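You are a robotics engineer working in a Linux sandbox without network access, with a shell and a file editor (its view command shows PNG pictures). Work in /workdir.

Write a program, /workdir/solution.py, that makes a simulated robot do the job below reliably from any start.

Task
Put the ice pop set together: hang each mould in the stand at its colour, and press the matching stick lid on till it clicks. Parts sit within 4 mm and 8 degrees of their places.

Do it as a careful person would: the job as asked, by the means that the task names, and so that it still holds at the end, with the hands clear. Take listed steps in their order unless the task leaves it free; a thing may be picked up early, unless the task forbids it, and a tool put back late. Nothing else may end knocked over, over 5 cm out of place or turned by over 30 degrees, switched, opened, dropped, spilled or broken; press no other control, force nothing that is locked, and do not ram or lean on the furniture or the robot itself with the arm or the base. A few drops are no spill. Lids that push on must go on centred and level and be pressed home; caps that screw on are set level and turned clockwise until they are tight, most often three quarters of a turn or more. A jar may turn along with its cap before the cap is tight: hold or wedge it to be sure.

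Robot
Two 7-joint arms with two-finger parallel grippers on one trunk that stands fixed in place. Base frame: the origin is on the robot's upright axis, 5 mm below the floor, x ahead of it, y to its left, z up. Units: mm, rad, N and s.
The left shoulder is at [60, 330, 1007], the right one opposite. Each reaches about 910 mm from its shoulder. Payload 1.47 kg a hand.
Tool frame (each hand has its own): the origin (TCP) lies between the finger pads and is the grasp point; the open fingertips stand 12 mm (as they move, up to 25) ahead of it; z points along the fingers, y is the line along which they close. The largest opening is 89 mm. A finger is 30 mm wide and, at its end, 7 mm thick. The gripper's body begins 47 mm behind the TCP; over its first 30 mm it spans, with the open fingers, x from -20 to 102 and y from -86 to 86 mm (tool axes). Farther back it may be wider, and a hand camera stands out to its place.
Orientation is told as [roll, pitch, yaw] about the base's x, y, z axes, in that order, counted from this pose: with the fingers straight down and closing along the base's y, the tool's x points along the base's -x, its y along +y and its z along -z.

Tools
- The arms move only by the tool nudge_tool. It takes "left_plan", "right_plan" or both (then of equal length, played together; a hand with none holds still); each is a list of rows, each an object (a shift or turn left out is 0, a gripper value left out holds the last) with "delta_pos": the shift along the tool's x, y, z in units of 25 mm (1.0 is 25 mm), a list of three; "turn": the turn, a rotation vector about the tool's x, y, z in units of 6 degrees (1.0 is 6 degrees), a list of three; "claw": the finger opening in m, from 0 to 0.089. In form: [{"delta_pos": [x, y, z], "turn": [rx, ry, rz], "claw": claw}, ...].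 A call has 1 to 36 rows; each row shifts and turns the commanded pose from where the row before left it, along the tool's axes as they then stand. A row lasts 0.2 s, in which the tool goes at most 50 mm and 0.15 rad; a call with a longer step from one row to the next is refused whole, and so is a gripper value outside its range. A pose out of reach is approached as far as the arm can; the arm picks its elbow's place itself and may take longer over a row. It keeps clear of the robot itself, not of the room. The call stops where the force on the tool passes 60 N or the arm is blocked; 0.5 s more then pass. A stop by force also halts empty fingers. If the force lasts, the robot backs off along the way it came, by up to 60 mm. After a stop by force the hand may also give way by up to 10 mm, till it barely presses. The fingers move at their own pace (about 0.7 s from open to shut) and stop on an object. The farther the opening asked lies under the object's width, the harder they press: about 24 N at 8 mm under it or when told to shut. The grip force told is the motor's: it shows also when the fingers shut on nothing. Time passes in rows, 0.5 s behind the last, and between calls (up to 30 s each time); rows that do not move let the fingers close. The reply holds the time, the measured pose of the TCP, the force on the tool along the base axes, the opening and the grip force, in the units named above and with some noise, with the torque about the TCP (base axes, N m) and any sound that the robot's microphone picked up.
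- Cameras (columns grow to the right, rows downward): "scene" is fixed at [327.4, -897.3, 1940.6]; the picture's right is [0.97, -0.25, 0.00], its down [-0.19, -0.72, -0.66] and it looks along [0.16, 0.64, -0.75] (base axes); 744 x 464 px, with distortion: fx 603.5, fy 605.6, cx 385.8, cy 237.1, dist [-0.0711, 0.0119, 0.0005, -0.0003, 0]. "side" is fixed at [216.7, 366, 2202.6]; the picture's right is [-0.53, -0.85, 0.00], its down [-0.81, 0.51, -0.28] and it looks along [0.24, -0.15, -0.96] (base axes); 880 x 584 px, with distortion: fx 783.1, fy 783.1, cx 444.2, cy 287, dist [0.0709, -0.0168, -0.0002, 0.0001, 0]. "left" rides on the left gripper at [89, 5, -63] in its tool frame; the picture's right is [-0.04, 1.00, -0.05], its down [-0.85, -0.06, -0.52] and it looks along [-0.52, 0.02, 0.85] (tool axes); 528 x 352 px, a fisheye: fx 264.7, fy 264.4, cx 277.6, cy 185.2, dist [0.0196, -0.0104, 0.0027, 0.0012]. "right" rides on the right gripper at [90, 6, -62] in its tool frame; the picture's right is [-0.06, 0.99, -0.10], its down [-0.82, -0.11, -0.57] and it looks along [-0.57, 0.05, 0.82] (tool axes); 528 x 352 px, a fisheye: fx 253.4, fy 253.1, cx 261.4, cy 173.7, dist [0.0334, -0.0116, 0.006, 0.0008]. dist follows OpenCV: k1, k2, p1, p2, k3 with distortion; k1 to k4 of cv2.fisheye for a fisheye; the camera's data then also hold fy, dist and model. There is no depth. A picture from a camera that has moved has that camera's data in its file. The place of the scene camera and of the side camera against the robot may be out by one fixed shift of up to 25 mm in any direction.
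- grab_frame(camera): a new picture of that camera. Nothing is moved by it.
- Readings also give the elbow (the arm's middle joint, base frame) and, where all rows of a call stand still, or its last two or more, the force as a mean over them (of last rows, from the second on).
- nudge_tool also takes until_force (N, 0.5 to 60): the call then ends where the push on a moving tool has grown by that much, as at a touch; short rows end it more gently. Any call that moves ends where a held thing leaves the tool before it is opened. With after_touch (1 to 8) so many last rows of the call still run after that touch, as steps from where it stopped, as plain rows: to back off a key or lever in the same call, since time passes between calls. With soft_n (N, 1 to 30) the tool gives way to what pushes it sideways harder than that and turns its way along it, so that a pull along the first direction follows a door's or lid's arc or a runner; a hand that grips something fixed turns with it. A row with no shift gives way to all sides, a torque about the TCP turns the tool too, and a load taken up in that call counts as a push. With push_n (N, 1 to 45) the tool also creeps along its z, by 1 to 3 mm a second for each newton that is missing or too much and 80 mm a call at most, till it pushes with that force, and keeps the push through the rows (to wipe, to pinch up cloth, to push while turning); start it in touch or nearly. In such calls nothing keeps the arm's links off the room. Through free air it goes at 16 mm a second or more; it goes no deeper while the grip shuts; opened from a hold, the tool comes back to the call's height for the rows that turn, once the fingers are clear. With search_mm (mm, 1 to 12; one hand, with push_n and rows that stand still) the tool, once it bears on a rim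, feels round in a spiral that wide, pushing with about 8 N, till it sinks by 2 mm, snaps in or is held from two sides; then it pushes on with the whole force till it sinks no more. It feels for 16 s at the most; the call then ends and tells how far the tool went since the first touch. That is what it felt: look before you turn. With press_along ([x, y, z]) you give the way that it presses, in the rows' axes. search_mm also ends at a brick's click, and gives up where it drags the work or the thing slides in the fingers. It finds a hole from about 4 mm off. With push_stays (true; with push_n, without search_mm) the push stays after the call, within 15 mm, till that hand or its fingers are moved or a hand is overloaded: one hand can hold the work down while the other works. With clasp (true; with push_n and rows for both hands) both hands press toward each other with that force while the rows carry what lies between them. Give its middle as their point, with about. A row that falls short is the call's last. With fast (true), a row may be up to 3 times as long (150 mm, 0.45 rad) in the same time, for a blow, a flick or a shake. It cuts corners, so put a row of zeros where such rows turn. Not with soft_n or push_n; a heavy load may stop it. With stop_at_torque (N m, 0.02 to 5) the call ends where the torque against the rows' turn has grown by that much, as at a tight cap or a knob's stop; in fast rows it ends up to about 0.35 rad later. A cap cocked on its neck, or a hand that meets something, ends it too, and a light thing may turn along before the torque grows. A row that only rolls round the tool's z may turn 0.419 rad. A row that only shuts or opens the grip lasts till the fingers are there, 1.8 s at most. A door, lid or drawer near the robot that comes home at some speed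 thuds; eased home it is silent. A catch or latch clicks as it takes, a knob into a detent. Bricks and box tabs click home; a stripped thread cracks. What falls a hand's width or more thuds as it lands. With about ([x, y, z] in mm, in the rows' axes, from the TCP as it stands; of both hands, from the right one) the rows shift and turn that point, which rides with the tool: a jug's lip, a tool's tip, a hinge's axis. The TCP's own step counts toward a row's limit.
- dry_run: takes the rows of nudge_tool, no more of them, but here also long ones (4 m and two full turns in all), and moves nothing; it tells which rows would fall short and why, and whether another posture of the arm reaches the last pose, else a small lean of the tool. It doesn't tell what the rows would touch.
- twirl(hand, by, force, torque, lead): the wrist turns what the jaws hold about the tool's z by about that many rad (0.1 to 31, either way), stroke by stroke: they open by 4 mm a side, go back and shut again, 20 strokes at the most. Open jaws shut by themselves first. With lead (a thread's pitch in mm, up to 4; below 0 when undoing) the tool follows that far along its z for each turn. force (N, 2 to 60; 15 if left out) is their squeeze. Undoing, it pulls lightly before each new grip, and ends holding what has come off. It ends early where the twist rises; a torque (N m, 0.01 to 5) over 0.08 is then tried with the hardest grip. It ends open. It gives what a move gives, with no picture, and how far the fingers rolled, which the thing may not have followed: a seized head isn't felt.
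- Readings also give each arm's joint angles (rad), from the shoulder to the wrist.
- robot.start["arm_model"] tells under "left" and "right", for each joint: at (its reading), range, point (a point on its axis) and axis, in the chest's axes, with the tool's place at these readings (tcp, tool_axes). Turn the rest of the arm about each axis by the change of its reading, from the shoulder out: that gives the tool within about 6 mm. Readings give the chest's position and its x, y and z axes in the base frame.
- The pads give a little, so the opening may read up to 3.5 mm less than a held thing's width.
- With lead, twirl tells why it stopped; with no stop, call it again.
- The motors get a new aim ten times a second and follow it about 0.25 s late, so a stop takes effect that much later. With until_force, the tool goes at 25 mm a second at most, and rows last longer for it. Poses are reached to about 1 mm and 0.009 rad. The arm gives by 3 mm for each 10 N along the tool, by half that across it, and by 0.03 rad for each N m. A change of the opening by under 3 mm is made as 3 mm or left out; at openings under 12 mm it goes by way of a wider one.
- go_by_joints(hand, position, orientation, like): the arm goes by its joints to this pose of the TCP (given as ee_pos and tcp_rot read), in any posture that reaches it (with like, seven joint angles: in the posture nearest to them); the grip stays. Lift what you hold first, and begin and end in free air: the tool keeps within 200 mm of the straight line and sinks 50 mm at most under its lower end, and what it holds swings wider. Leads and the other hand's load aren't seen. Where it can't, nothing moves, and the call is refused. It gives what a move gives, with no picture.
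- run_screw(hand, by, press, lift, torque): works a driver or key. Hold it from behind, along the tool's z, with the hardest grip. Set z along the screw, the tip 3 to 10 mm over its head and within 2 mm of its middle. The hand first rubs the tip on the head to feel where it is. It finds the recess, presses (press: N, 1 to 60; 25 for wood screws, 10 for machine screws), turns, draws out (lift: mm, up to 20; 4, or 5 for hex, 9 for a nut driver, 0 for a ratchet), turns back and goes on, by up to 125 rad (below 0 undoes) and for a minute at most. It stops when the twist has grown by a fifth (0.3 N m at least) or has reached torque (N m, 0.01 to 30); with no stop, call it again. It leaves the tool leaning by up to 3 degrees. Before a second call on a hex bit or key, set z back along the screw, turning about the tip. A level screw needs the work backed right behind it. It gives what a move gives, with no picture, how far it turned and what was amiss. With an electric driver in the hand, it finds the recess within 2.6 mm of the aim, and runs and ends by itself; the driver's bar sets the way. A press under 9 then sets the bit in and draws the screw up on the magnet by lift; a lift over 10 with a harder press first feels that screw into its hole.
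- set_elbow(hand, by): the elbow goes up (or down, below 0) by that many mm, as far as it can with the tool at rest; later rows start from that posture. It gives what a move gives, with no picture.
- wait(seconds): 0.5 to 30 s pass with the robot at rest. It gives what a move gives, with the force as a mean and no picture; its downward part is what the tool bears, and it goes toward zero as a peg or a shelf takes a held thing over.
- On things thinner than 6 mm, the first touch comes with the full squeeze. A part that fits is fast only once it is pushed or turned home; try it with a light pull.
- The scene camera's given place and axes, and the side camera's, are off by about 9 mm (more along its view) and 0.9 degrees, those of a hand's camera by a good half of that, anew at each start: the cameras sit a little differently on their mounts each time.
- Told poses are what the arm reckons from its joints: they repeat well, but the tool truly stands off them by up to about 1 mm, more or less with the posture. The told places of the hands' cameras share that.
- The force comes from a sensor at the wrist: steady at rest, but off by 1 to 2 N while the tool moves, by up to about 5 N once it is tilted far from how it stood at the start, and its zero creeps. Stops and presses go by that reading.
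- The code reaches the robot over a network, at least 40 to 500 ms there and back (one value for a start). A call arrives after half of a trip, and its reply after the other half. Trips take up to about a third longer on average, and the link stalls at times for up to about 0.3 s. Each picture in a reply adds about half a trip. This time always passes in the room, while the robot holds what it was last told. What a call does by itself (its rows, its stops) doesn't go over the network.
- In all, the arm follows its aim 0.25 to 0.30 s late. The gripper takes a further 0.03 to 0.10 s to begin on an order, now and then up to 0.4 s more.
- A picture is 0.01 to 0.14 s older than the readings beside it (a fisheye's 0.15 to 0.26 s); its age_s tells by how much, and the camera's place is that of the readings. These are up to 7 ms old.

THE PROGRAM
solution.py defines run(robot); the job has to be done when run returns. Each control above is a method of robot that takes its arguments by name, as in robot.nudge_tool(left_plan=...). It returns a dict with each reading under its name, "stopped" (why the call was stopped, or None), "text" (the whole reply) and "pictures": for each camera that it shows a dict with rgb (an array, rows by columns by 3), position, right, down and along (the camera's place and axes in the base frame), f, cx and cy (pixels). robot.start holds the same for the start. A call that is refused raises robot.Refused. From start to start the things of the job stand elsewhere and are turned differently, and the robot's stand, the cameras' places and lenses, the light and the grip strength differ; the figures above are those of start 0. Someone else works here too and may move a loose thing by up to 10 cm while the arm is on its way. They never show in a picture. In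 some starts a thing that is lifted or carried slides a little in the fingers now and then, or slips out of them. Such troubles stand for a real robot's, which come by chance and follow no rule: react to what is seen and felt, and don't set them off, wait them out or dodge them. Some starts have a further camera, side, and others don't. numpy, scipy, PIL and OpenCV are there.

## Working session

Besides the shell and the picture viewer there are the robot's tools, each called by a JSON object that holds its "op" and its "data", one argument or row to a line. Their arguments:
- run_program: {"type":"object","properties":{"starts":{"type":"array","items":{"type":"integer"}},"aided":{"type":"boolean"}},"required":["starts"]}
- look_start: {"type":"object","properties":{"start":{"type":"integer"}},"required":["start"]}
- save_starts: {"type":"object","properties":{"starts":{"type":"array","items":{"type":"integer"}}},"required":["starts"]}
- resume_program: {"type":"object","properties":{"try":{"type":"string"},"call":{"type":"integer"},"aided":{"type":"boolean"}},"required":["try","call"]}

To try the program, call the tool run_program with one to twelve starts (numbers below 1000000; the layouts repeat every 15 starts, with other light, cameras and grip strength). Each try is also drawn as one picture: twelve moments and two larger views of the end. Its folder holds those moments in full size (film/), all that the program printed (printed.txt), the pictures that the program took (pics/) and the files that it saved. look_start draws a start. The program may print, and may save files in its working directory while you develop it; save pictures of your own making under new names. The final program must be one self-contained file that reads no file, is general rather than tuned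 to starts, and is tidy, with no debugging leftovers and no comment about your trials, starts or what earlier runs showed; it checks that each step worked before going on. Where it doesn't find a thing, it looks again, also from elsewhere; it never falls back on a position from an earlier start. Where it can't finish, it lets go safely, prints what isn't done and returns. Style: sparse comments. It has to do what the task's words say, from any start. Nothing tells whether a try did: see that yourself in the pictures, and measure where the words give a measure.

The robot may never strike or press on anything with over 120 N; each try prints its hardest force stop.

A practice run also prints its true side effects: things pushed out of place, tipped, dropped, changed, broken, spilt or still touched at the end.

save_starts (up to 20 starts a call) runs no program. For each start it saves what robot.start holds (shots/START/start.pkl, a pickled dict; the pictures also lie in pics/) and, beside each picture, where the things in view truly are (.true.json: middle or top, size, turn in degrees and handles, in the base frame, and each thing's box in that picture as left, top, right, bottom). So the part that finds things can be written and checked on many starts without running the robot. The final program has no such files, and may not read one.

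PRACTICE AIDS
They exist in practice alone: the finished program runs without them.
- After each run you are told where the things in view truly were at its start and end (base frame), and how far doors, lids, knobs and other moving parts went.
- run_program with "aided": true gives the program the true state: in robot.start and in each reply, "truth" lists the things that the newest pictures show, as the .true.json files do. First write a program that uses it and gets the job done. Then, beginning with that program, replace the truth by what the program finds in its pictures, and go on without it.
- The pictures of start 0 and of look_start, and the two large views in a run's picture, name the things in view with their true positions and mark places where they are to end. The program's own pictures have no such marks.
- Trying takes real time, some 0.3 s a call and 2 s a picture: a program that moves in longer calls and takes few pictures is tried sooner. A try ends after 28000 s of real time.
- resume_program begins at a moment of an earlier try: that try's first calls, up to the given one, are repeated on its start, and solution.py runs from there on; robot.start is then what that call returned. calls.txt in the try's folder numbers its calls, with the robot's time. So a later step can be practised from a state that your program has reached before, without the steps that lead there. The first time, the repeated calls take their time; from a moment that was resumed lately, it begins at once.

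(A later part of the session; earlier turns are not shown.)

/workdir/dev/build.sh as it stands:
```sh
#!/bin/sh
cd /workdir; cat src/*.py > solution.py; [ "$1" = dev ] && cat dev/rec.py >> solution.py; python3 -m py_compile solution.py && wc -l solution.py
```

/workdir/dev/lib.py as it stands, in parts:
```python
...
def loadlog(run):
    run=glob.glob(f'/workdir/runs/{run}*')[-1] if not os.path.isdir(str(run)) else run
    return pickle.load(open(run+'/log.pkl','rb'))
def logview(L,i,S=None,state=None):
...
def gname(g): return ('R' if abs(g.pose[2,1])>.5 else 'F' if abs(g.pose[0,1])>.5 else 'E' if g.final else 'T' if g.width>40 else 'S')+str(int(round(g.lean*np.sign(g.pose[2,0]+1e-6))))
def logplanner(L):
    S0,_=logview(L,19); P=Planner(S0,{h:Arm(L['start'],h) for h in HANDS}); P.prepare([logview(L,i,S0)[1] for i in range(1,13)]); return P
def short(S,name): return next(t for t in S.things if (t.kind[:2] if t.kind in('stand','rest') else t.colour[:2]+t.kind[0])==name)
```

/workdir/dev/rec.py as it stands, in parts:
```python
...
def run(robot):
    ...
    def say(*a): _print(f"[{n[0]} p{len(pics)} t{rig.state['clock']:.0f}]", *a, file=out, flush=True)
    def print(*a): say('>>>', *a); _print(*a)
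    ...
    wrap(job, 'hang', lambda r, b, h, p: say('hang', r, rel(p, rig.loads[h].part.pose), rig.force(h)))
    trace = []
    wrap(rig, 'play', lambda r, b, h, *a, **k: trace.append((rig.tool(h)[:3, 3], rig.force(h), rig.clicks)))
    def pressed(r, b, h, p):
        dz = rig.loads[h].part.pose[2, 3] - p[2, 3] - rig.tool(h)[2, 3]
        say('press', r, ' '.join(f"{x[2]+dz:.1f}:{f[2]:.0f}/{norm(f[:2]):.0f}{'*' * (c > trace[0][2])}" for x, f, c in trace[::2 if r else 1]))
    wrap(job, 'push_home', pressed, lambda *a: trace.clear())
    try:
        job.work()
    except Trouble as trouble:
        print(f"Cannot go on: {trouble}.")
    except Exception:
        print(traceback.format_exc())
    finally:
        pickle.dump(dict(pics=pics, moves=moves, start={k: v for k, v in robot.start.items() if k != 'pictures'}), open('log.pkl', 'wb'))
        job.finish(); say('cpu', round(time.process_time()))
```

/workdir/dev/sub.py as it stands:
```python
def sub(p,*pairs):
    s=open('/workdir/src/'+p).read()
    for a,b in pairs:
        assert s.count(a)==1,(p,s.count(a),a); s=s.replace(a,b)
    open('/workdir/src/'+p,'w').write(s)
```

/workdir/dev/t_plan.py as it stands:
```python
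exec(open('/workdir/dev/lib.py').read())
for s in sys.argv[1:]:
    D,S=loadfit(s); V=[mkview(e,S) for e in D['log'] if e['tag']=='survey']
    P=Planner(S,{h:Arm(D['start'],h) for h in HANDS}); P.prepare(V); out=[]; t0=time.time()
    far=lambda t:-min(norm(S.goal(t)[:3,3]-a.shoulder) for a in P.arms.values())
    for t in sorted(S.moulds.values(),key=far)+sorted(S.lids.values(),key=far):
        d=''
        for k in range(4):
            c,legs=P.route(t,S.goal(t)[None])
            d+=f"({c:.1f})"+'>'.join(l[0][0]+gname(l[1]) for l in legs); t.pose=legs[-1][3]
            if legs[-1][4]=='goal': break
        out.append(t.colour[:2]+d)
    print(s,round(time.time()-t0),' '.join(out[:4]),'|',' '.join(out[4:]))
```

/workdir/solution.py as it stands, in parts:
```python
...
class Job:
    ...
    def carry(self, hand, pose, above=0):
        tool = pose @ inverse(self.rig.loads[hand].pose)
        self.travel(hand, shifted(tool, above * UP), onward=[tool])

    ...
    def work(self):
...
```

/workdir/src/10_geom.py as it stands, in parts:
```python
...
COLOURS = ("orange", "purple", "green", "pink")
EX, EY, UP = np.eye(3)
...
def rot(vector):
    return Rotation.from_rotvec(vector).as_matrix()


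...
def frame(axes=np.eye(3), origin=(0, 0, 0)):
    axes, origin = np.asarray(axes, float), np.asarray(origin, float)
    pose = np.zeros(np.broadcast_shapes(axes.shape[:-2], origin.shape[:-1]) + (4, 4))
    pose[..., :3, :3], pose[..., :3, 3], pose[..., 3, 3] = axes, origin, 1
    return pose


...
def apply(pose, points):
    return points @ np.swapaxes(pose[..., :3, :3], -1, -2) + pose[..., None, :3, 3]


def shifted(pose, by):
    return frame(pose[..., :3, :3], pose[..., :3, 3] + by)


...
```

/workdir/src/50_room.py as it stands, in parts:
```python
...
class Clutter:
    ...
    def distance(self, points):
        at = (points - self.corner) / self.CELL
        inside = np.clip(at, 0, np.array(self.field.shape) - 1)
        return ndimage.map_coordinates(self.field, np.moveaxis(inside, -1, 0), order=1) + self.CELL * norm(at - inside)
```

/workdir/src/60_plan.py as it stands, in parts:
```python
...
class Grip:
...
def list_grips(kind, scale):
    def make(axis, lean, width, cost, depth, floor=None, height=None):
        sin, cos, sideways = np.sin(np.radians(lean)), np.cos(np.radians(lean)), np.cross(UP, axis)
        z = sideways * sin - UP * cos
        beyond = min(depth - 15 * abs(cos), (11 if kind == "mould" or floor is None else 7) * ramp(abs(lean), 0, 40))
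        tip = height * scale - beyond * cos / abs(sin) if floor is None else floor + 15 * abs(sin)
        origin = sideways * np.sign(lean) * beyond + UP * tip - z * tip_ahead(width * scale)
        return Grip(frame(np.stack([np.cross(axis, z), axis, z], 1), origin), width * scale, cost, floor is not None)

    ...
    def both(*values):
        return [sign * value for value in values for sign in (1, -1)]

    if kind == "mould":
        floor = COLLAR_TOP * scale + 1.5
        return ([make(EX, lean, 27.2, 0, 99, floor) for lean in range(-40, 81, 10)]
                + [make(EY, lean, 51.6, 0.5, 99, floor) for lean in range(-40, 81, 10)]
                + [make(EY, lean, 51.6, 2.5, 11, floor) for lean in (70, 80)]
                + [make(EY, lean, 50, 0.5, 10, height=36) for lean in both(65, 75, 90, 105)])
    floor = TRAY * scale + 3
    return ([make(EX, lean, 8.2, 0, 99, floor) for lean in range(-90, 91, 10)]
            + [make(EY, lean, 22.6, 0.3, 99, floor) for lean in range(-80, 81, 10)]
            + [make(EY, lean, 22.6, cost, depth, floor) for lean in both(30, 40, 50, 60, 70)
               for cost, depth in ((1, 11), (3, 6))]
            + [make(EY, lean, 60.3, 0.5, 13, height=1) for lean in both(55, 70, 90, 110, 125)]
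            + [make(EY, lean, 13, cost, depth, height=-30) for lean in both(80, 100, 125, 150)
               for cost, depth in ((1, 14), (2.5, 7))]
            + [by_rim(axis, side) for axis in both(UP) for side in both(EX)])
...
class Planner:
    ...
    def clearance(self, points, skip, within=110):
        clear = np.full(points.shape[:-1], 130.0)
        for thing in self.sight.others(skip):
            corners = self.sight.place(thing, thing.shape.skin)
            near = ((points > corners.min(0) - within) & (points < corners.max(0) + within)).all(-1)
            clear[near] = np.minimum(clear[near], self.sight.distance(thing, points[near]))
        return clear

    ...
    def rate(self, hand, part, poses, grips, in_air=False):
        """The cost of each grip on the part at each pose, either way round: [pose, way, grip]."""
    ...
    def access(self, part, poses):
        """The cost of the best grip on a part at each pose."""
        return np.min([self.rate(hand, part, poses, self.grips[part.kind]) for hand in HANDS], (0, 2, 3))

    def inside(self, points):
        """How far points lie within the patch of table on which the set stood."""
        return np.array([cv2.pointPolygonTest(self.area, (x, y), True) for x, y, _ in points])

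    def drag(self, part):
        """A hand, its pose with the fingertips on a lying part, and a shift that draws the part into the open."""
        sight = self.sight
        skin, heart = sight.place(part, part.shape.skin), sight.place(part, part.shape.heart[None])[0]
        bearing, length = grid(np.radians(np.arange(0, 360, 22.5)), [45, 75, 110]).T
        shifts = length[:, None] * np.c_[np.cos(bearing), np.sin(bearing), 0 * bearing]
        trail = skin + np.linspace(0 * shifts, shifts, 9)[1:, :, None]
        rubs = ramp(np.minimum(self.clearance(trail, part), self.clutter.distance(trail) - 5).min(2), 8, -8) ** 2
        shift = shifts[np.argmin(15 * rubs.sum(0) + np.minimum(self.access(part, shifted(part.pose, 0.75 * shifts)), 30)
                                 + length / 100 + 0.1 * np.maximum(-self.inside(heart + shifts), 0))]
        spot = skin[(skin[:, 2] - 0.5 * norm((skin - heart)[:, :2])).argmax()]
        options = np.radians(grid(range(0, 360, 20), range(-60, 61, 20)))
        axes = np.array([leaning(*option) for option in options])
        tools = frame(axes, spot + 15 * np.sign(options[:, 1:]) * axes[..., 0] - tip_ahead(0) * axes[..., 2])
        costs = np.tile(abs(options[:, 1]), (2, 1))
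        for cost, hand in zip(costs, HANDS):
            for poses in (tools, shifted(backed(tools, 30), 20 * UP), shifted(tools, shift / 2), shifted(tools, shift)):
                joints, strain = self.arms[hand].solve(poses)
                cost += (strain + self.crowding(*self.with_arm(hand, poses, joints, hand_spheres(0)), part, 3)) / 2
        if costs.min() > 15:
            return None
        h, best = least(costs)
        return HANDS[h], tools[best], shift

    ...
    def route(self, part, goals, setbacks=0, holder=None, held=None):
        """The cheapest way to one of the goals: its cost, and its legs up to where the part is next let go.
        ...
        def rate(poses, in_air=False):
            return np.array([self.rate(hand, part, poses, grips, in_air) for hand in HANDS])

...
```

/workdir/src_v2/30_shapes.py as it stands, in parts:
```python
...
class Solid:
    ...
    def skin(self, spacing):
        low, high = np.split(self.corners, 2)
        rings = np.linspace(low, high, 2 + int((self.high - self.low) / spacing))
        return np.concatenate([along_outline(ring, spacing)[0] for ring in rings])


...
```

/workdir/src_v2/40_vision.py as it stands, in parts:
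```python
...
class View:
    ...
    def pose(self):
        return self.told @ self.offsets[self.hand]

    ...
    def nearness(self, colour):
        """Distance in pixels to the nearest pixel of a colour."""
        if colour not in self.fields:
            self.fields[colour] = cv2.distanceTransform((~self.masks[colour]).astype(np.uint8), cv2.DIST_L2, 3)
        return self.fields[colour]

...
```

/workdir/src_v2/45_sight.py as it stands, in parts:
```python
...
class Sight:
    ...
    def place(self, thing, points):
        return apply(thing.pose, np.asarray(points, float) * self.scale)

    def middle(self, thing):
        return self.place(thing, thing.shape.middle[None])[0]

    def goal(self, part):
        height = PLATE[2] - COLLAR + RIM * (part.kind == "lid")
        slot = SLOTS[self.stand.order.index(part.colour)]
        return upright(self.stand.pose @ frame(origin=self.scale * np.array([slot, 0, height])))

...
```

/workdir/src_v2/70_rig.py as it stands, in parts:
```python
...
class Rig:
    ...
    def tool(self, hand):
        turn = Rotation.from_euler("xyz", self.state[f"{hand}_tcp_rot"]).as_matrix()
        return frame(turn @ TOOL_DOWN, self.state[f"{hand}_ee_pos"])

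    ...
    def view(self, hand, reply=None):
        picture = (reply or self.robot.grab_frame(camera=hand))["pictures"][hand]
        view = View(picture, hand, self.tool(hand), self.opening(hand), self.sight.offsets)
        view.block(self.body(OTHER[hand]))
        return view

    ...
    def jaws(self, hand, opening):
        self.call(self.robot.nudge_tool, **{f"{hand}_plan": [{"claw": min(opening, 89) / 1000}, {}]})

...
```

```bash
cd /workdir/dev && export OMP_NUM_THREADS=1; python3 - <<'E'
from sub import sub
sub('40_vision.py',('''            self.fields[colour] = cv2.distanceTransform((~self.masks[colour]).astype(np.uint8), cv2.DIST_L2, 3)
''','''            elsewhere = (~self.masks[colour]).astype(np.uint8)
            self.fields[colour] = np.minimum(cv2.distanceTransform(elsewhere, cv2.DIST_L2, 3), 999)
'''))
E
cat > t_drop.py <<'E'
from lib import *
rng=np.random.default_rng(int(sys.argv[1]))
for run in sys.argv[3:]:
    L=loadlog(run); P=logplanner(L); S=P.sight; home={t:t.pose for t in S.parts}
    for k in range(int(sys.argv[2])):
        for t in S.parts: t.pose=home[t]
        c=COLOURS[rng.integers(4)]; t=(S.moulds if k%3 else S.lids)[c]
        for o in S.parts:
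            if o is not t and (o.kind=='mould' and (t.kind=='lid' or rng.random()<.5) or o.kind==t.kind=='lid' and rng.random()<.5): o.pose=S.goal(o)
        while True:
            R=rot(rng.uniform(0,6.3)*UP)@rot(np.radians(85 if t.kind=='mould' else rng.choice([78,110]))*EY)
            p=apply(S.stand.pose,np.array([[rng.uniform(-190,190),rng.uniform(-130,130),0]]))[0]; p[2]=S.table-S.scale*(t.shape.skin@R[2]).min(); t.pose=frame(R,p)
            sk=S.place(t,t.shape.skin)
            if P.clearance(sk,t).min()>1 and P.clutter.distance(sk).min()>0: break
        t0=time.time(); out=f"{run[4:]} {t.kind} {S.middle(t)[:2].round()} gap {P.clearance(sk,t).min():.0f}"
        for _ in range(3):
            cost,legs=P.route(t,S.goal(t)[None]); h,g,turn=legs[0][:3]; first=P.rate(h,t,t.pose[None]@turn,[g])[0,0,0]
            out+=f" | {cost:.0f}/{first:.0f} "+'>'.join(l[0][0]+gname(l[1]) for l in legs)
            if first<=7: break
            d=P.drag(t)
            if not d: out+=' NO DRAG'; break
            out+=f" drag{d[2][:2].round()}"; t.pose=shifted(t.pose,d[2])
        print(out,f"{time.time()-t0:.0f}s",flush=True)
E
(cd ..; python3 dev/t_plan.py 105 106 107 108 109 110 111 112 113 116 118 119 > /tmp/plan.txt 2>&1) & timeout 500 python3 t_drop.py 1 6 011_start117 011_start113 011_start112 010_start107 010_start110; wait; cat /tmp/plan.txt
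```

```text
start117 lid [847. 162.] gap 2 | 28/13 lR90 drag[-78. -78.] | 8/0 lT-90 8s
start117 mould [770. 141.] gap 4 | 50/38 lT105>rF10 drag[ 53. -53.] | 72/55 lT105>rF10 drag[-32.  32.] | 29/17 lT105>rF10 drag[ 17. -42.] 5s
start117 mould [905. 123.] gap 29 | inf/inf lF-40 NO DRAG 2s
start117 lid [692. 122.] gap 11 | 10/1 rS150>lE20 4s
start117 mould [591. 238.] gap 3 | 25/16 lT90>rE60 drag[-32.  32.] | 9/0 lT-75>rE60 3s
start117 mould [764. 111.] gap 9 | 45/33 lT90>rF40 drag[75.  0.] | 102/85 lT105>rF10 drag[-32. -32.] | 13/1 lT105>rF10 5s
start113 lid [752.  97.] gap 4 | 11/2 lE-60 4s
start113 mould [785. 361.] gap 9 | 5/1 lE60 0s
start113 mould [718. 193.] gap 14 | 8/1 lE70 1s
start113 lid [748. 178.] gap 8 | 11/2 lE-60 4s
start113 mould [732.  81.] gap 13 | 33/26 lE70 drag[-17.  42.] | 25/14 lT-75>rF20 drag[ -0. -45.] | 22/13 lE70 drag[ 0. 45.] 6s
start113 mould [661. 192.] gap 42 | 7/0 lT65 2s
start112 lid [795. -92.] gap 25 | 12/0 rS-80>lE10 4s
start112 mould [904. -53.] gap 31 | 267/255 rF60 NO DRAG 2s
start112 mould [542.   0.] gap 16 | 6/0 lT-65>rF-40 2s
start112 lid [557.  83.] gap 21 | 9/0 lR90 4s
start112 mould [ 769. -135.] gap 23 | 7/0 rT-65>lE40 2s
start112 mould [480.  -1.] gap 67 | 7/1 rT-90>lF-20 2s
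start107 lid [830. -26.] gap 9 | 21/3 rS-125>lE30 4s
start107 mould [590. 178.] gap 1 | 8/1 lE60 1s
start107 mould [792. -48.] gap 14 | 54/42 rT-75>lF-40 drag[-53. -53.] | 8/1 rE70 3s
start107 lid [621. 161.] gap 13 | 10/0 lR90 4s
start107 mould [498.  89.] gap 27 | 3/1 lE60 0s
start107 mould [533. 204.] gap 47 | 3/1 rE60 0s
start110 lid [597. -94.] gap 20 | 6/1 lE-50 4s
start110 mould [770. -96.] gap 12 | 89/75 rE80 drag[-42. 102.] | 7/1 lT105>rF20 3s
start110 mould [722. -33.] gap 2 | 9/2 rT90>lE40 1s
start110 lid [ 790. -383.] gap 39 | 10/3 rE-80 4s
start110 mould [603.  -7.] gap 61 | 3/1 rE60 0s
start110 mould [ 646. -231.] gap 4 | 34/26 rE80 drag[ 32. -32.] | 20/13 rE80 drag[-32.  32.] | 34/26 rE80 drag[ 32. -32.] 6s
105 4 or(1.2)lE30 pu(0.9)lF-40 gr(0.6)lF30 pi(0.5)lF-10 | or(1.3)lE30 pu(0.6)lE20 gr(6.7)rT-70>lF-40 pi(0.1)lF10
106 13 pi(2.2)lE50 gr(1.3)lE40 pu(1.3)lE-40 or(0.6)lF-20 | pi(8.5)rE-40(2.6)lE50 gr(7.4)rE-80(2.0)lE-40 pu(15.7)lR90(1.4)lE40 or(0.4)lE10
107 11 or(1.4)lF40 pu(0.8)lF40 gr(0.7)lF30 pi(0.7)lF30 | or(29.3)rF50>lT70(6.2)rE60 pu(22.7)rR90>lF50 gr(1.5)rE40 pi(3.4)rF50
108 5 or(0.6)lF-20 pu(0.6)lF-10 gr(0.6)lF-20 pi(0.6)lF-20 | or(1.9)lE-30 pu(3.1)lE50 gr(12.4)lF80>rS100>lF0 pi(3.9)lE-50
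109 12 pi(1.1)lE20 gr(1.1)lE20 pu(0.6)lF-20 or(2.1)lF50 | pi(1.5)lE30 gr(6.8)rS125>lE10 pu(13.4)rR90(2.8)lE-30 or(8.7)rS-80>lF10
110 1 or(2.1)rE50 pu(3.1)lE50 gr(0.5)rF10 pi(1.2)lE30 | or(0.2)rF20 pu(2.2)rE40 gr(0.0)rF10 pi(0.0)rF0
111 4 pu(0.6)lF10 gr(1.3)lF40 or(0.6)lF10 pi(0.6)lF-10 | pu(0.0)rF0 gr(7.7)rE-30 or(0.0)rF0 pi(0.1)rF10
112 5 or(1.2)lE40 pu(0.8)rF40 gr(1.4)lE30 pi(0.5)lF-10 | or(9.6)rR90(1.3)lE40 pu(1.1)lE30 gr(1.5)rE-30 pi(0.1)lF10
113 8 pi(0.9)lF40 gr(0.6)lF30 pu(0.7)lF30 or(0.5)lF20 | pi(1.0)lF40 gr(7.1)rT90>lF30 pu(12.1)rR90>lF50 or(0.6)lF30
116 5 pi(2.3)lE50 gr(1.3)lE40 pu(1.0)lF40 or(0.6)lF20 | pi(4.7)lE40 gr(8.5)rT110>lE30 pu(0.8)rE30 or(0.2)lF20
118 1 or(0.7)lF30 pu(2.4)rE50 gr(0.8)lF40 pi(1.0)lF40 | or(0.2)rF20 pu(0.1)rF10 gr(2.8)rE50 pi(0.0)rF0
119 9 or(0.7)lF30 pu(0.7)lF20 gr(0.7)lF20 pi(0.6)lF20 | or(7.1)rT90>lF30 pu(2.4)lE-40 gr(7.1)rE80(1.8)lE-30 pi(0.4)lF30
```

```bash
cd /workdir/dev && export OMP_NUM_THREADS=1; python3 - <<'E'
from sub import sub
sub('60_plan.py',
('[45, 75, 110]','[40, 70, 105, 150]'),
('''        shift = shifts[np.argmin(15 * rubs.sum(0) + np.minimum(self.access(part, shifted(part.pose, 0.75 * shifts)), 30)
                                 + length / 100 + 0.1 * np.maximum(-self.inside(heart + shifts), 0))]
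''','''        access = np.max([self.access(part, shifted(part.pose, share * shifts)) for share in (0.85, 1)], 0)
        shift = shifts[np.argmin(length * (0.01 + rubs.mean(0)) + 12 * np.log1p(np.minimum(access, 300) / 4)
                                 + 0.15 * np.maximum(-40 - self.inside(heart + shifts), 0))]
'''),
('''for lean in both(65, 75, 90, 105)])''','''for lean in both(65, 75, 90, 105)]
                + [make(EY, lean, 48.5, 1, 10, height=22) for lean in both(125, 140)])'''))
E
(timeout 550 python3 t_drop.py 2 6 011_start114 011_start115 011_start116 011_start118 011_start119 > /tmp/b.txt &  timeout 550 python3 t_drop.py 1 6 011_start117 011_start113 011_start112 010_start107 010_start110 > /tmp/a.txt; wait); cat /tmp/a.txt /tmp/b.txt | grep -i drag; cat /tmp/a.txt /tmp/b.txt | wc -l; grep -n " 35[3-9]\.\| 36[0-2]\." ../runs/011_start117/calls.txt | head -12
```

```text
start117 lid [847. 162.] gap 2 | 28/13 lR90 drag[-74. -74.] | 8/0 lT-90 8s
start117 mould [770. 141.] gap 4 | 46/39 rT125>lE40 drag[-139.  -57.] | 7/0 rT105>lE30 4s
start117 mould [905. 123.] gap 29 | inf/inf lF-40 NO DRAG 2s
start117 mould [764. 111.] gap 9 | 42/35 rT125>lE40 drag[-150.    0.] | 8/1 rT90>lE40 3s
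start113 mould [732.  81.] gap 13 | 33/26 lE70 drag[-37.  15.] | 12/4 lE80 4s
start112 mould [904. -53.] gap 31 | 267/255 rF60 NO DRAG 2s
start107 mould [792. -48.] gap 14 | 54/42 rT-75>lF-40 drag[-49. -49.] | 8/1 rE70 3s
start110 mould [ 646. -231.] gap 4 | 34/26 rE80 drag[ 15. -37.] | 8/1 rE80 4s
start114 mould [ 645. -135.] gap 5 | 27/21 rT105>lF30 drag[ 65. -27.] | 9/2 rT90>lF30 3s
start115 mould [ 702. -101.] gap 8 | 48/37 rT90>lF30 drag[-74.  74.] | 3/0 rE80 2s
start115 mould [821.   8.] gap 47 | 40/33 rT125>lF50 drag[-105.    0.] | 7/1 lT105>rF20 3s
start115 mould [823. -33.] gap 10 | 78/70 rT125>lF50 drag[-97.  40.] | 7/1 lT105>rF10 3s
start116 lid [869. -50.] gap 16 | 127/107 rR90 drag[-106. -106.] | 8/0 rS-80>lE30 8s
start116 mould [842. -40.] gap 7 | 176/164 lT125>rF50 NO DRAG 2s
start118 lid [852. -16.] gap 63 | 126/105 lE-50 drag[-97.  40.] | 13/1 lS-100>rF20 7s
start118 mould [799.  26.] gap 36 | 29/23 lE60 drag[-105.    0.] | 7/1 lT-75>rF20 3s
start118 mould [ 818. -162.] gap 33 | 76/64 rT90>lF30 drag[-27. -65.] | 8/2 rT105>lF30 3s
start119 lid [848. 257.] gap 14 | 45/31 lS-125>rF40 drag[-40.  97.] | 7/0 lT125>rF40 8s
start119 mould [741.   2.] gap 2 | 38/31 rT125>lF20 drag[-28.  28.] | 9/3 rT125>lF20 3s
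60
208:208 353.0 s nudge_tool
209:209 354.2 s nudge_tool
210:210 355.9 s nudge_tool
211:211 356.0 s grab_frame
212:212 356.2 s grab_frame
213:213 356.5 s dry_run
214:214 361.9 s nudge_tool
215:215 362.2 s dry_run
```

```bash
cd /workdir && dev/build.sh dev
```

```text
1984 solution.py
```

{"op": "resume_program", "data": {
  "try": "011_start117",
  "call": 212,
  "aided": true
}}

```text
start 117: the program crashed; ended at 354 s after 0 calls; force stops 1, the hardest at 82 N; side effects: none; picture: runs/015_start117/film.png
truly, at the start (base frame, mm): mould stand middle [763.0, 223.0, 774.0], turned -170.0 degrees; orange ice pop mould middle [613.0, 536.0, 779.0], turned -147.0 degrees; purple ice pop mould middle [558.0, 447.0, 779.0], turned -85.0 degrees; green ice pop mould middle [712.0, 439.0, 779.0], turned -135.0 degrees; pink ice pop mould middle [550.0, 173.0, 779.0], turned 176.0 degrees; orange stick lid middle [714.0, -144.0, 804.0], turned 98.0 degrees; purple stick lid middle [748.0, 42.0, 749.0], turned -32.0 degrees; green stick lid middle [716.0, -203.0, 804.0], turned 93.0 degrees; pink stick lid middle [711.0, -85.0, 804.0], turned 101.0 degrees
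truly, at the end (base frame, mm): mould stand middle [763.0, 223.0, 774.0], turned -170.0 degrees; orange ice pop mould middle [647.0, 567.0, 750.0], turned 110.0 degrees; purple ice pop mould middle [548.0, 454.0, 779.0], turned -83.0 degrees; green ice pop mould middle [712.0, 439.0, 779.0], turned -135.0 degrees; pink ice pop mould middle [550.0, 173.0, 779.0], turned 176.0 degrees; orange stick lid middle [714.0, -144.0, 804.0], turned 98.0 degrees; purple stick lid middle [748.0, 42.0, 749.0], turned -32.0 degrees; green stick lid middle [716.0, -203.0, 804.0], turned 93.0 degrees; pink stick lid middle [711.0, -85.0, 804.0], turned 101.0 degrees; wooden lid rest middle [712.0, -114.0, 768.0], turned -87.0 degrees
Traceback (most recent call last):
  File "solution.py", line 1918, in run
    job = Job(robot); rig, S = job.rig, job.sight; pics = []; T = {}; n = [0]; out = open('log.txt', 'w'); moves = []
  File "solution.py", line 1410, in __init__
    self.rig = Rig(robot, self.sight)
               ~~~^^^^^^^^^^^^^^^^^^^
  File "solution.py", line 1290, in __init__
    self.mounts = {hand: inverse(self.tool(hand)) @ self.view(hand, robot.start).told for hand in HANDS}
                                                    ~~~~~~~~~^^^^^^^^^^^^^^^^^^^
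  File "solution.py", line 1322, in view
    picture = (reply or self.robot.grab_frame(camera=hand))["pictures"][hand]
              ~~~~~~~~~~~~~~~~~~~~~~~~~~~~~~~~~~~~~~~~~~~~~~~~~~~~~~~~~^^^^^^
KeyError: 'left'
```

```bash
cd /workdir/dev && python3 - <<'E'
from sub import sub
sub('70_rig.py',('self.view(hand, robot.start).told','self.view(hand).told'))
s=open('rec.py').read()
s=s.replace('''    try:
        job.work()
''','''    if globals().get('MISCHIEF'):
        rng = np.random.default_rng(int(rig.tool('left')[0, 3] * 1000)); put = job.put_in_place
        victims = {S.moulds[c] for c in rng.choice(COLOURS, 3, False)} | {S.lids[c] for c in rng.choice(COLOURS, 2, False)}
        def mischief(hand, goal):
            part = rig.loads[hand].part
            if part in victims:
                victims.discard(part)
                off = S.stand.pose[:3, :3] @ [rng.uniform(-30, 30), rng.uniform(20, 85), 0]
                off *= -np.sign(off @ (goal[:3, 3] - rig.arms[hand].shoulder))
                job.carry(hand, shifted(goal, off) @ frame(rot(rng.normal(0, .12, 3))), 95)
                say('MISCHIEF', part); rig.jaws(hand, 80); rig.jaws(hand, 0)
            put(hand, goal)
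        job.put_in_place = mischief
    try:
        job.work()
''')
open('rec.py','w').write(s)
s=open('lib.py').read()
s=s.replace("S0,_=logview(L,19);","n=12 if L['pics'][6]['hand']=='right' else 16; S0,_=logview(L,n+7);").replace("range(1,13)]); return P","range(1,n+1)]); return P")
open('lib.py','w').write(s)
E
cat > build.sh <<'E'
#!/bin/sh
cd /workdir; cat src/*.py > solution.py; [ "$1" = dev ] && cat dev/rec.py >> solution.py; [ "$2" = drop ] && echo "MISCHIEF = True" >> solution.py; python3 -m py_compile solution.py && wc -l solution.py
E
./build.sh dev drop
```

```text
1998 solution.py
```

{"op": "run_program", "data": {
  "starts": [113,117,119,114],
  "aided": true
}}

```text
start 113: the program ran to its end; ended at 1231 s after 793 calls; force stops 0; side effects: none; picture: runs/016_start113/film.png
truly, at the start (base frame, mm): mould stand middle [816.0, 187.0, 768.0], turned -79.0 degrees; orange ice pop mould middle [556.0, 591.0, 773.0], turned -28.0 degrees; purple ice pop mould middle [607.0, 393.0, 773.0], turned -98.0 degrees; green ice pop mould middle [661.0, 281.0, 773.0], turned 32.0 degrees; pink ice pop mould middle [701.0, 195.0, 773.0], turned 110.0 degrees; orange stick lid middle [698.0, -43.0, 797.0], turned 119.0 degrees; purple stick lid middle [598.0, 48.0, 753.0], turned 127.0 degrees; green stick lid middle [714.0, -214.0, 745.0], turned -126.0 degrees; pink stick lid middle [671.0, 6.0, 797.0], turned 125.0 degrees; returnable bottle middle [707.0, 538.0, 869.0], turned 161.0 degrees; wooden lid rest middle [684.0, -19.0, 763.0], turned -61.0 degrees
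truly, at the end (base frame, mm): mould stand middle [818.0, 188.0, 768.0], turned -79.0 degrees; orange ice pop mould middle [802.0, 272.0, 782.0], turned -79.0 degrees; purple ice pop mould middle [813.0, 216.0, 782.0], turned -79.0 degrees; green ice pop mould middle [753.0, 137.0, 774.0], turned 78.0 degrees; pink ice pop mould middle [834.0, 105.0, 782.0], turned 101.0 degrees; orange stick lid middle [802.0, 272.0, 819.0], turned 102.0 degrees; purple stick lid middle [813.0, 216.0, 819.0], turned -79.0 degrees; green stick lid middle [714.0, -214.0, 745.0], turned -126.0 degrees; pink stick lid middle [834.0, 105.0, 819.0], turned 100.0 degrees; returnable bottle middle [707.0, 538.0, 869.0], turned 161.0 degrees
Setback: the pink mould slipped out of the left hand.
Setback: the green mould slipped out of the left hand.
Setback: the purple mould slipped out of the left hand.
Setback: the green mould does not get any nearer to its place.
Setback: the green mould does not get any nearer to its place.
Setback: the green mould does not get any nearer to its place.
Setback: the green mould does not get any nearer to its place.
Setback: the green mould does not get any nearer to its place.
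Setback: the orange lid slipped out of the left hand.
Not done: green mould, green lid.

start 117: the program ran to its end; ended at 997 s after 588 calls; force stops 0; side effects: none; picture: runs/016_start117/film.png
truly, at the start (base frame, mm): mould stand middle [763.0, 223.0, 774.0], turned -170.0 degrees; orange ice pop mould middle [613.0, 536.0, 779.0], turned -147.0 degrees; purple ice pop mould middle [558.0, 447.0, 779.0], turned -85.0 degrees; green ice pop mould middle [712.0, 439.0, 779.0], turned -135.0 degrees; pink ice pop mould middle [550.0, 173.0, 779.0], turned 176.0 degrees; orange stick lid middle [714.0, -144.0, 804.0], turned 98.0 degrees; purple stick lid middle [748.0, 42.0, 749.0], turned -32.0 degrees; green stick lid middle [716.0, -203.0, 804.0], turned 93.0 degrees; pink stick lid middle [711.0, -85.0, 804.0], turned 101.0 degrees; returnable bottle middle [457.0, 666.0, 873.0], turned -22.0 degrees
truly, at the end (base frame, mm): mould stand middle [766.0, 222.0, 774.0], turned -169.0 degrees; orange ice pop mould middle [854.0, 238.0, 788.0], turned -169.0 degrees; purple ice pop mould middle [795.0, 227.0, 788.0], turned 12.0 degrees; green ice pop mould middle [738.0, 217.0, 788.0], turned -169.0 degrees; pink ice pop mould middle [679.0, 207.0, 788.0], turned -169.0 degrees; orange stick lid middle [854.0, 238.0, 827.0], turned -169.0 degrees; purple stick lid middle [795.0, 227.0, 827.0], turned -167.0 degrees; green stick lid middle [738.0, 217.0, 827.0], turned 10.0 degrees; pink stick lid middle [679.0, 207.0, 827.0], turned 11.0 degrees; returnable bottle middle [457.0, 666.0, 873.0], turned -22.0 degrees
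Setback: the purple mould slipped out of the left hand.
Setback: the green mould slipped out of the left hand.
Setback: the pink mould slipped out of the left hand.
Setback: the purple lid slipped out of the left hand.
Setback: the pink lid slipped out of the left hand.
All moulds hang in the stand with their lids on.

start 119: the program ran to its end; ended at 1145 s after 701 calls; force stops 0; side effects: none; picture: runs/016_start119/film.png
truly, at the start (base frame, mm): mould stand middle [768.0, 155.0, 776.0], turned 101.0 degrees; orange ice pop mould middle [690.0, 339.0, 781.0], turned -57.0 degrees; purple ice pop mould middle [549.0, 342.0, 781.0], turned 14.0 degrees; green ice pop mould middle [577.0, 241.0, 781.0], turned -12.0 degrees; pink ice pop mould middle [767.0, 419.0, 781.0], turned -75.0 degrees; orange stick lid middle [581.0, -148.0, 755.0], turned -137.0 degrees; purple stick lid middle [631.0, 54.0, 755.0], turned -17.0 degrees; green stick lid middle [601.0, -241.0, 755.0], turned -137.0 degrees; pink stick lid middle [687.0, -90.0, 802.0], turned 93.0 degrees; wooden lid rest middle [689.0, -116.0, 771.0], turned -87.0 degrees; milk caramel jar middle [842.0, -148.0, 801.0], turned 92.0 degrees
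truly, at the end (base frame, mm): mould stand middle [771.0, 150.0, 776.0], turned 101.0 degrees; orange ice pop mould middle [786.0, 75.0, 788.0], turned 100.0 degrees; purple ice pop mould middle [776.0, 125.0, 788.0], turned 100.0 degrees; green ice pop mould middle [767.0, 176.0, 788.0], turned -78.0 degrees; pink ice pop mould middle [757.0, 227.0, 788.0], turned 101.0 degrees; orange stick lid middle [786.0, 75.0, 822.0], turned 101.0 degrees; purple stick lid middle [776.0, 125.0, 822.0], turned -79.0 degrees; green stick lid middle [767.0, 176.0, 822.0], turned -77.0 degrees; pink stick lid middle [757.0, 227.0, 822.0], turned 102.0 degrees
Setback: the orange mould slipped out of the left hand.
Setback: the purple mould slipped out of the left hand.
Setback: the pink mould slipped out of the left hand.
Setback: the fingers met something on their way to the purple mould.
Setback: the purple lid slipped out of the left hand.
Setback: the green lid slipped out of the left hand.
All moulds hang in the stand with their lids on.

start 114: the program ran to its end; ended at 1642 s after 1002 calls; force stops 0; side effects: pop mould orange on the floor; picture: runs/016_start114/film.png
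truly, at the start (base frame, mm): mould stand middle [698.0, -13.0, 775.0], turned 33.0 degrees; orange ice pop mould middle [765.0, 333.0, 780.0], turned 171.0 degrees; purple ice pop mould middle [647.0, 322.0, 780.0], turned -46.0 degrees; green ice pop mould middle [714.0, 171.0, 780.0], turned -20.0 degrees; pink ice pop mould middle [736.0, 271.0, 780.0], turned -84.0 degrees; orange stick lid middle [633.0, -330.0, 802.0], turned 109.0 degrees; purple stick lid middle [633.0, -225.0, 802.0], turned 90.0 degrees; green stick lid middle [619.0, -456.0, 754.0], turned 31.0 degrees; pink stick lid middle [633.0, -278.0, 802.0], turned 87.0 degrees; milk caramel jar middle [508.0, -346.0, 800.0], turned -108.0 degrees
truly, at the end (base frame, mm): mould stand middle [703.0, -13.0, 775.0], turned 33.0 degrees; orange ice pop mould middle [-246.0, 672.0, 14.0], turned -4.0 degrees; purple ice pop mould middle [681.0, -27.0, 788.0], turned -147.0 degrees; green ice pop mould middle [725.0, 1.0, 788.0], turned -147.0 degrees; pink ice pop mould middle [768.0, 31.0, 788.0], turned -147.0 degrees; orange stick lid middle [633.0, -330.0, 802.0], turned 109.0 degrees; purple stick lid middle [681.0, -27.0, 822.0], turned 33.0 degrees; green stick lid middle [725.0, 1.0, 822.0], turned -146.0 degrees; pink stick lid middle [768.0, 31.0, 822.0], turned 33.0 degrees; milk caramel jar middle [508.0, -346.0, 800.0], turned -108.0 degrees
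Setback: the green mould slipped out of the left hand.
Setback: the purple mould slipped out of the left hand.
Setback: the orange mould slipped out of the left hand.
Setback: the orange mould is nowhere to be seen.
Setback: the orange mould is nowhere to be seen.
Setback: the orange mould is nowhere to be seen.
Setback: the orange mould is nowhere to be seen.
Setback: the orange mould is nowhere to be seen.
Setback: the right hand cannot get to where it is needed.
Setback: the green lid slipped out of the right hand.
Setback: the green lid cannot go into its place the way it sits in the fingers.
Not done: orange mould, orange lid.
```

```bash
cd /workdir; grep -E "green mould" runs/016_start113/log.txt | sed -n '5,18p' | cut -c1-170; echo; grep -A7 "MISCHIEF orange" runs/016_start114/log.txt | cut -c1-170; echo; grep -B6 -A3 "cannot get to\|cannot go into" runs/016_start114/log.txt | cut -c1-190; echo; grep -B5 -A6 "met some" runs/016_start119/log.txt | cut -c1-170; grep -c STOP runs/016*/log.txt
```

```text
[124 p30 t192] MISCHIEF green mould
[126 p30 t195] >>> Setback: the green mould slipped out of the left hand.
[132 p32 t202] FIND green mould None 
[182 p45 t282] FIND green mould [751.8 137.9 775.6] tilt 9 m0.77 err[-1.2  0.9  1.6  1.3  1.2]
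[182 p45 t282] FIND green mould [752.  138.  775.3] tilt 9 m0.81 err[-1.   1.   1.3  0.9  0.8]
[240 p60 t385] FIND green mould [752.7 137.  775.4] tilt 9 m0.83 err[-0.3 -0.   1.4 -0.7 -0.1]
[269 p68 t427] locate green mould [754.1 140.8 773.9] tilt 0 m0.25 err[ 1.1  3.8 -0.1 -1.9 -9. ]
[269 p68 t427] ROUTE green mould 1.2 [('left', 'F40', 'goal')]
[272 p69 t431] confirm green mould False 0.1 [ 0.  0.  0.  0. -0. -0.] err[ 1.1  3.8 -0.1 -1.9 -9. ]
[281 p72 t444] FIND green mould [752.5 136.9 775.5] tilt 8 m0.86 err[-0.5 -0.1  1.5 -1.2 -0.8]
[281 p72 t444] locate green mould [753.7 142.6 774.6] tilt 0 m0.31 err[ 0.7  5.6  0.6 -3.4 -9. ]
[281 p72 t444] ROUTE green mould 1.4 [('left', 'F30', 'goal')]
[284 p73 t450] confirm green mould False 0.05 [ 0.  0.  0.  0. -0. -0.] err[ 0.7  5.6  0.6 -3.4 -9. ]
[293 p76 t464] FIND green mould [752.5 137.9 775.1] tilt 8 m0.86 err[-0.5  0.9  1.1 -0.9 -0.9]

[171 p42 t295] MISCHIEF orange mould
[172 p42 t297] heard thud, thud, thud
[173 p42 t299] >>> Setback: the orange mould slipped out of the left hand.
[175 p42 t302] heard thud
[182 p45 t314] FIND orange mould [824.9 -74.2 808.1] tilt 3 m0.32 err[1070.9 -746.2  794.1  -50.2  -80.8]
[182 p45 t314] FIND purple mould [567.5   3.6 755.9] tilt 84 m0.87 err[-0.5  1.6  1.9  0.  -0.1]
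[182 p45 t314] FIND green mould [679.9  62.2 781.1] tilt 0 m0.94 err[-0.1  1.2  1.1 -0.1  0.2]
[182 p45 t314] FIND orange mould [824.2 -75.  808.7] tilt 3 m0.33 err[1070.2 -747.   794.7  -42.8  -81.1]

[807 p218 t1282] inspect 1 True SLID [(0.64, 143)] [ 0.6 -0.5 -3.8  0.1  2.1  0. ] err[-0.6 -0.3 -3.2 -0.5  2.1]
[808 p218 t1282] cannot follow right [-0.3  0.4  0.3  1.7  0.5  1.2 -1.8]
[811 p218 t1287] swing right
[812 p218 t1287] cannot follow right [-0.4  0.4  0.4  1.   0.4  1.7 -1.5]
[813 p218 t1287] cannot follow right [-0.4  0.4  0.4  1.   0.4  1.7 -1.5]
[816 p218 t1289] cannot follow right [-0.4  0.4  0.4  1.   0.4  1.7 -1.5]
[816 p218 t1289] >>> Setback: the right hand cannot get to where it is needed.
[816 p218 t1289] ROUTE pink lid 13.9 [('right', 'E28', 'air'), ('left', 'S125', 'air'), ('right', 'E40', 'goal')]
[822 p220 t1306] inspect 2 True SLID [(0.79, 154), (0.47, 142)] [ 0.6 -0.2  1.3  0.  -3.1  0.2] err[  1.1   2.1   1.3 -85.2   0.6]
[825 p220 t1312] closed 11.8 [-0.8 -0.1 -0.8]
--
[924 p243 t1483] ROUTE green lid 7.5 [('left', 'E-50', 'goal')]
[927 p244 t1495] confirm green lid True 0.94 [-0.3 -0.7  1.3  0.1  0.   0. ] err[-1.2  1.3  0.7  1.  -0.1]
[930 p244 t1501] closed 20.5 [-1.3  0.3 -0.6]
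[932 p245 t1506] inspect 1 True  [(0.81, 125)] [ 2.1 -0.1 -0.2 -0.2  0.5  0.1] err[-0.5  1.6 -0.5  0.1  0.4]
[938 p247 t1519] inspect 2 True SLID [(0.68, 125), (0.54, 277)] [ -0.9   0.7   0.3   0.   -0.7 -17. ] err[ -0.3   0.4   1.7 -17.9   0.5]
[938 p247 t1519] confirm stand True 0.92 [ 2.2 -0.2  0.3 -0.   0.   0.1] err[-0.9 -0.4  1.4  0.5  0. ]
[938 p247 t1519] >>> Setback: the green lid cannot go into its place the way it sits in the fingers.
[938 p247 t1519] ROUTE green lid 7.9 [('left', 'E-50', 'table')]
[944 p248 t1540] inspect 1 True  [(0.85, 125)] [ 0.  -0.1 -0.1 -0.1  0.  -0. ] err[ -0.4  -1.2   0.9 -59.3  -0.7]
[954 p250 t1557] locate green lid [748.2 342.1 754.2] tilt 77 m0.89 err[-0.8  1.1  0.2 -0.1 -0.5]

[191 p48 t296] FIND orange mould [865.5 149.1 845. ] tilt 114 m0.07 err[270.5   7.1  90.   51.6  30.2]
[191 p48 t296] locate purple mould [681.2 104.2 754.2] tilt 84 m0.79 err[-0.8  1.2 -0.8  0.5 -0.1]
[191 p48 t296] locate purple mould [681.2 104.2 754.2] tilt 84 m0.79 err[-0.8  1.2 -0.8  0.5 -0.1]
[191 p48 t296] ROUTE purple mould 7.2 [('left', 'E60', 'goal')]
[194 p49 t307] confirm purple mould True 0.85 [ 0.5 -0.8  1.2  0.5 -0.  -0.2] err[-2.4  1.7 -1.1  0.  -0.1]
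[197 p49 t312] >>> Setback: the fingers met something on their way to the purple mould.
[203 p51 t322] FIND orange mould None 
[203 p51 t322] locate pink mould [675.  171.6 755.7] tilt 84 m0.73 err[-0.  -0.4  0.7  0.7 -0.1]
[203 p51 t322] ROUTE pink mould 8.2 [('left', 'T65', 'table')]
[206 p52 t331] confirm pink mould True 0.72 [-0.3  1.3  0.9 -1.   0.  -0.4] err[-2.3 -0.3  0.5 -0.3 -0.1]
[209 p52 t336] closed 46.5 [ 0.1 -0.5 -0.5]
[211 p53 t340] inspect 1 True SLID [(0.82, 117)] [-1.3  1.2 -1.9 -0.1 -0.1 -0.2] err[-1.3  1.5 -0.5  0.6 -0. ]
runs/016_start113/log.txt:0
runs/016_start114/log.txt:0
runs/016_start117/log.txt:0
runs/016_start119/log.txt:0
```

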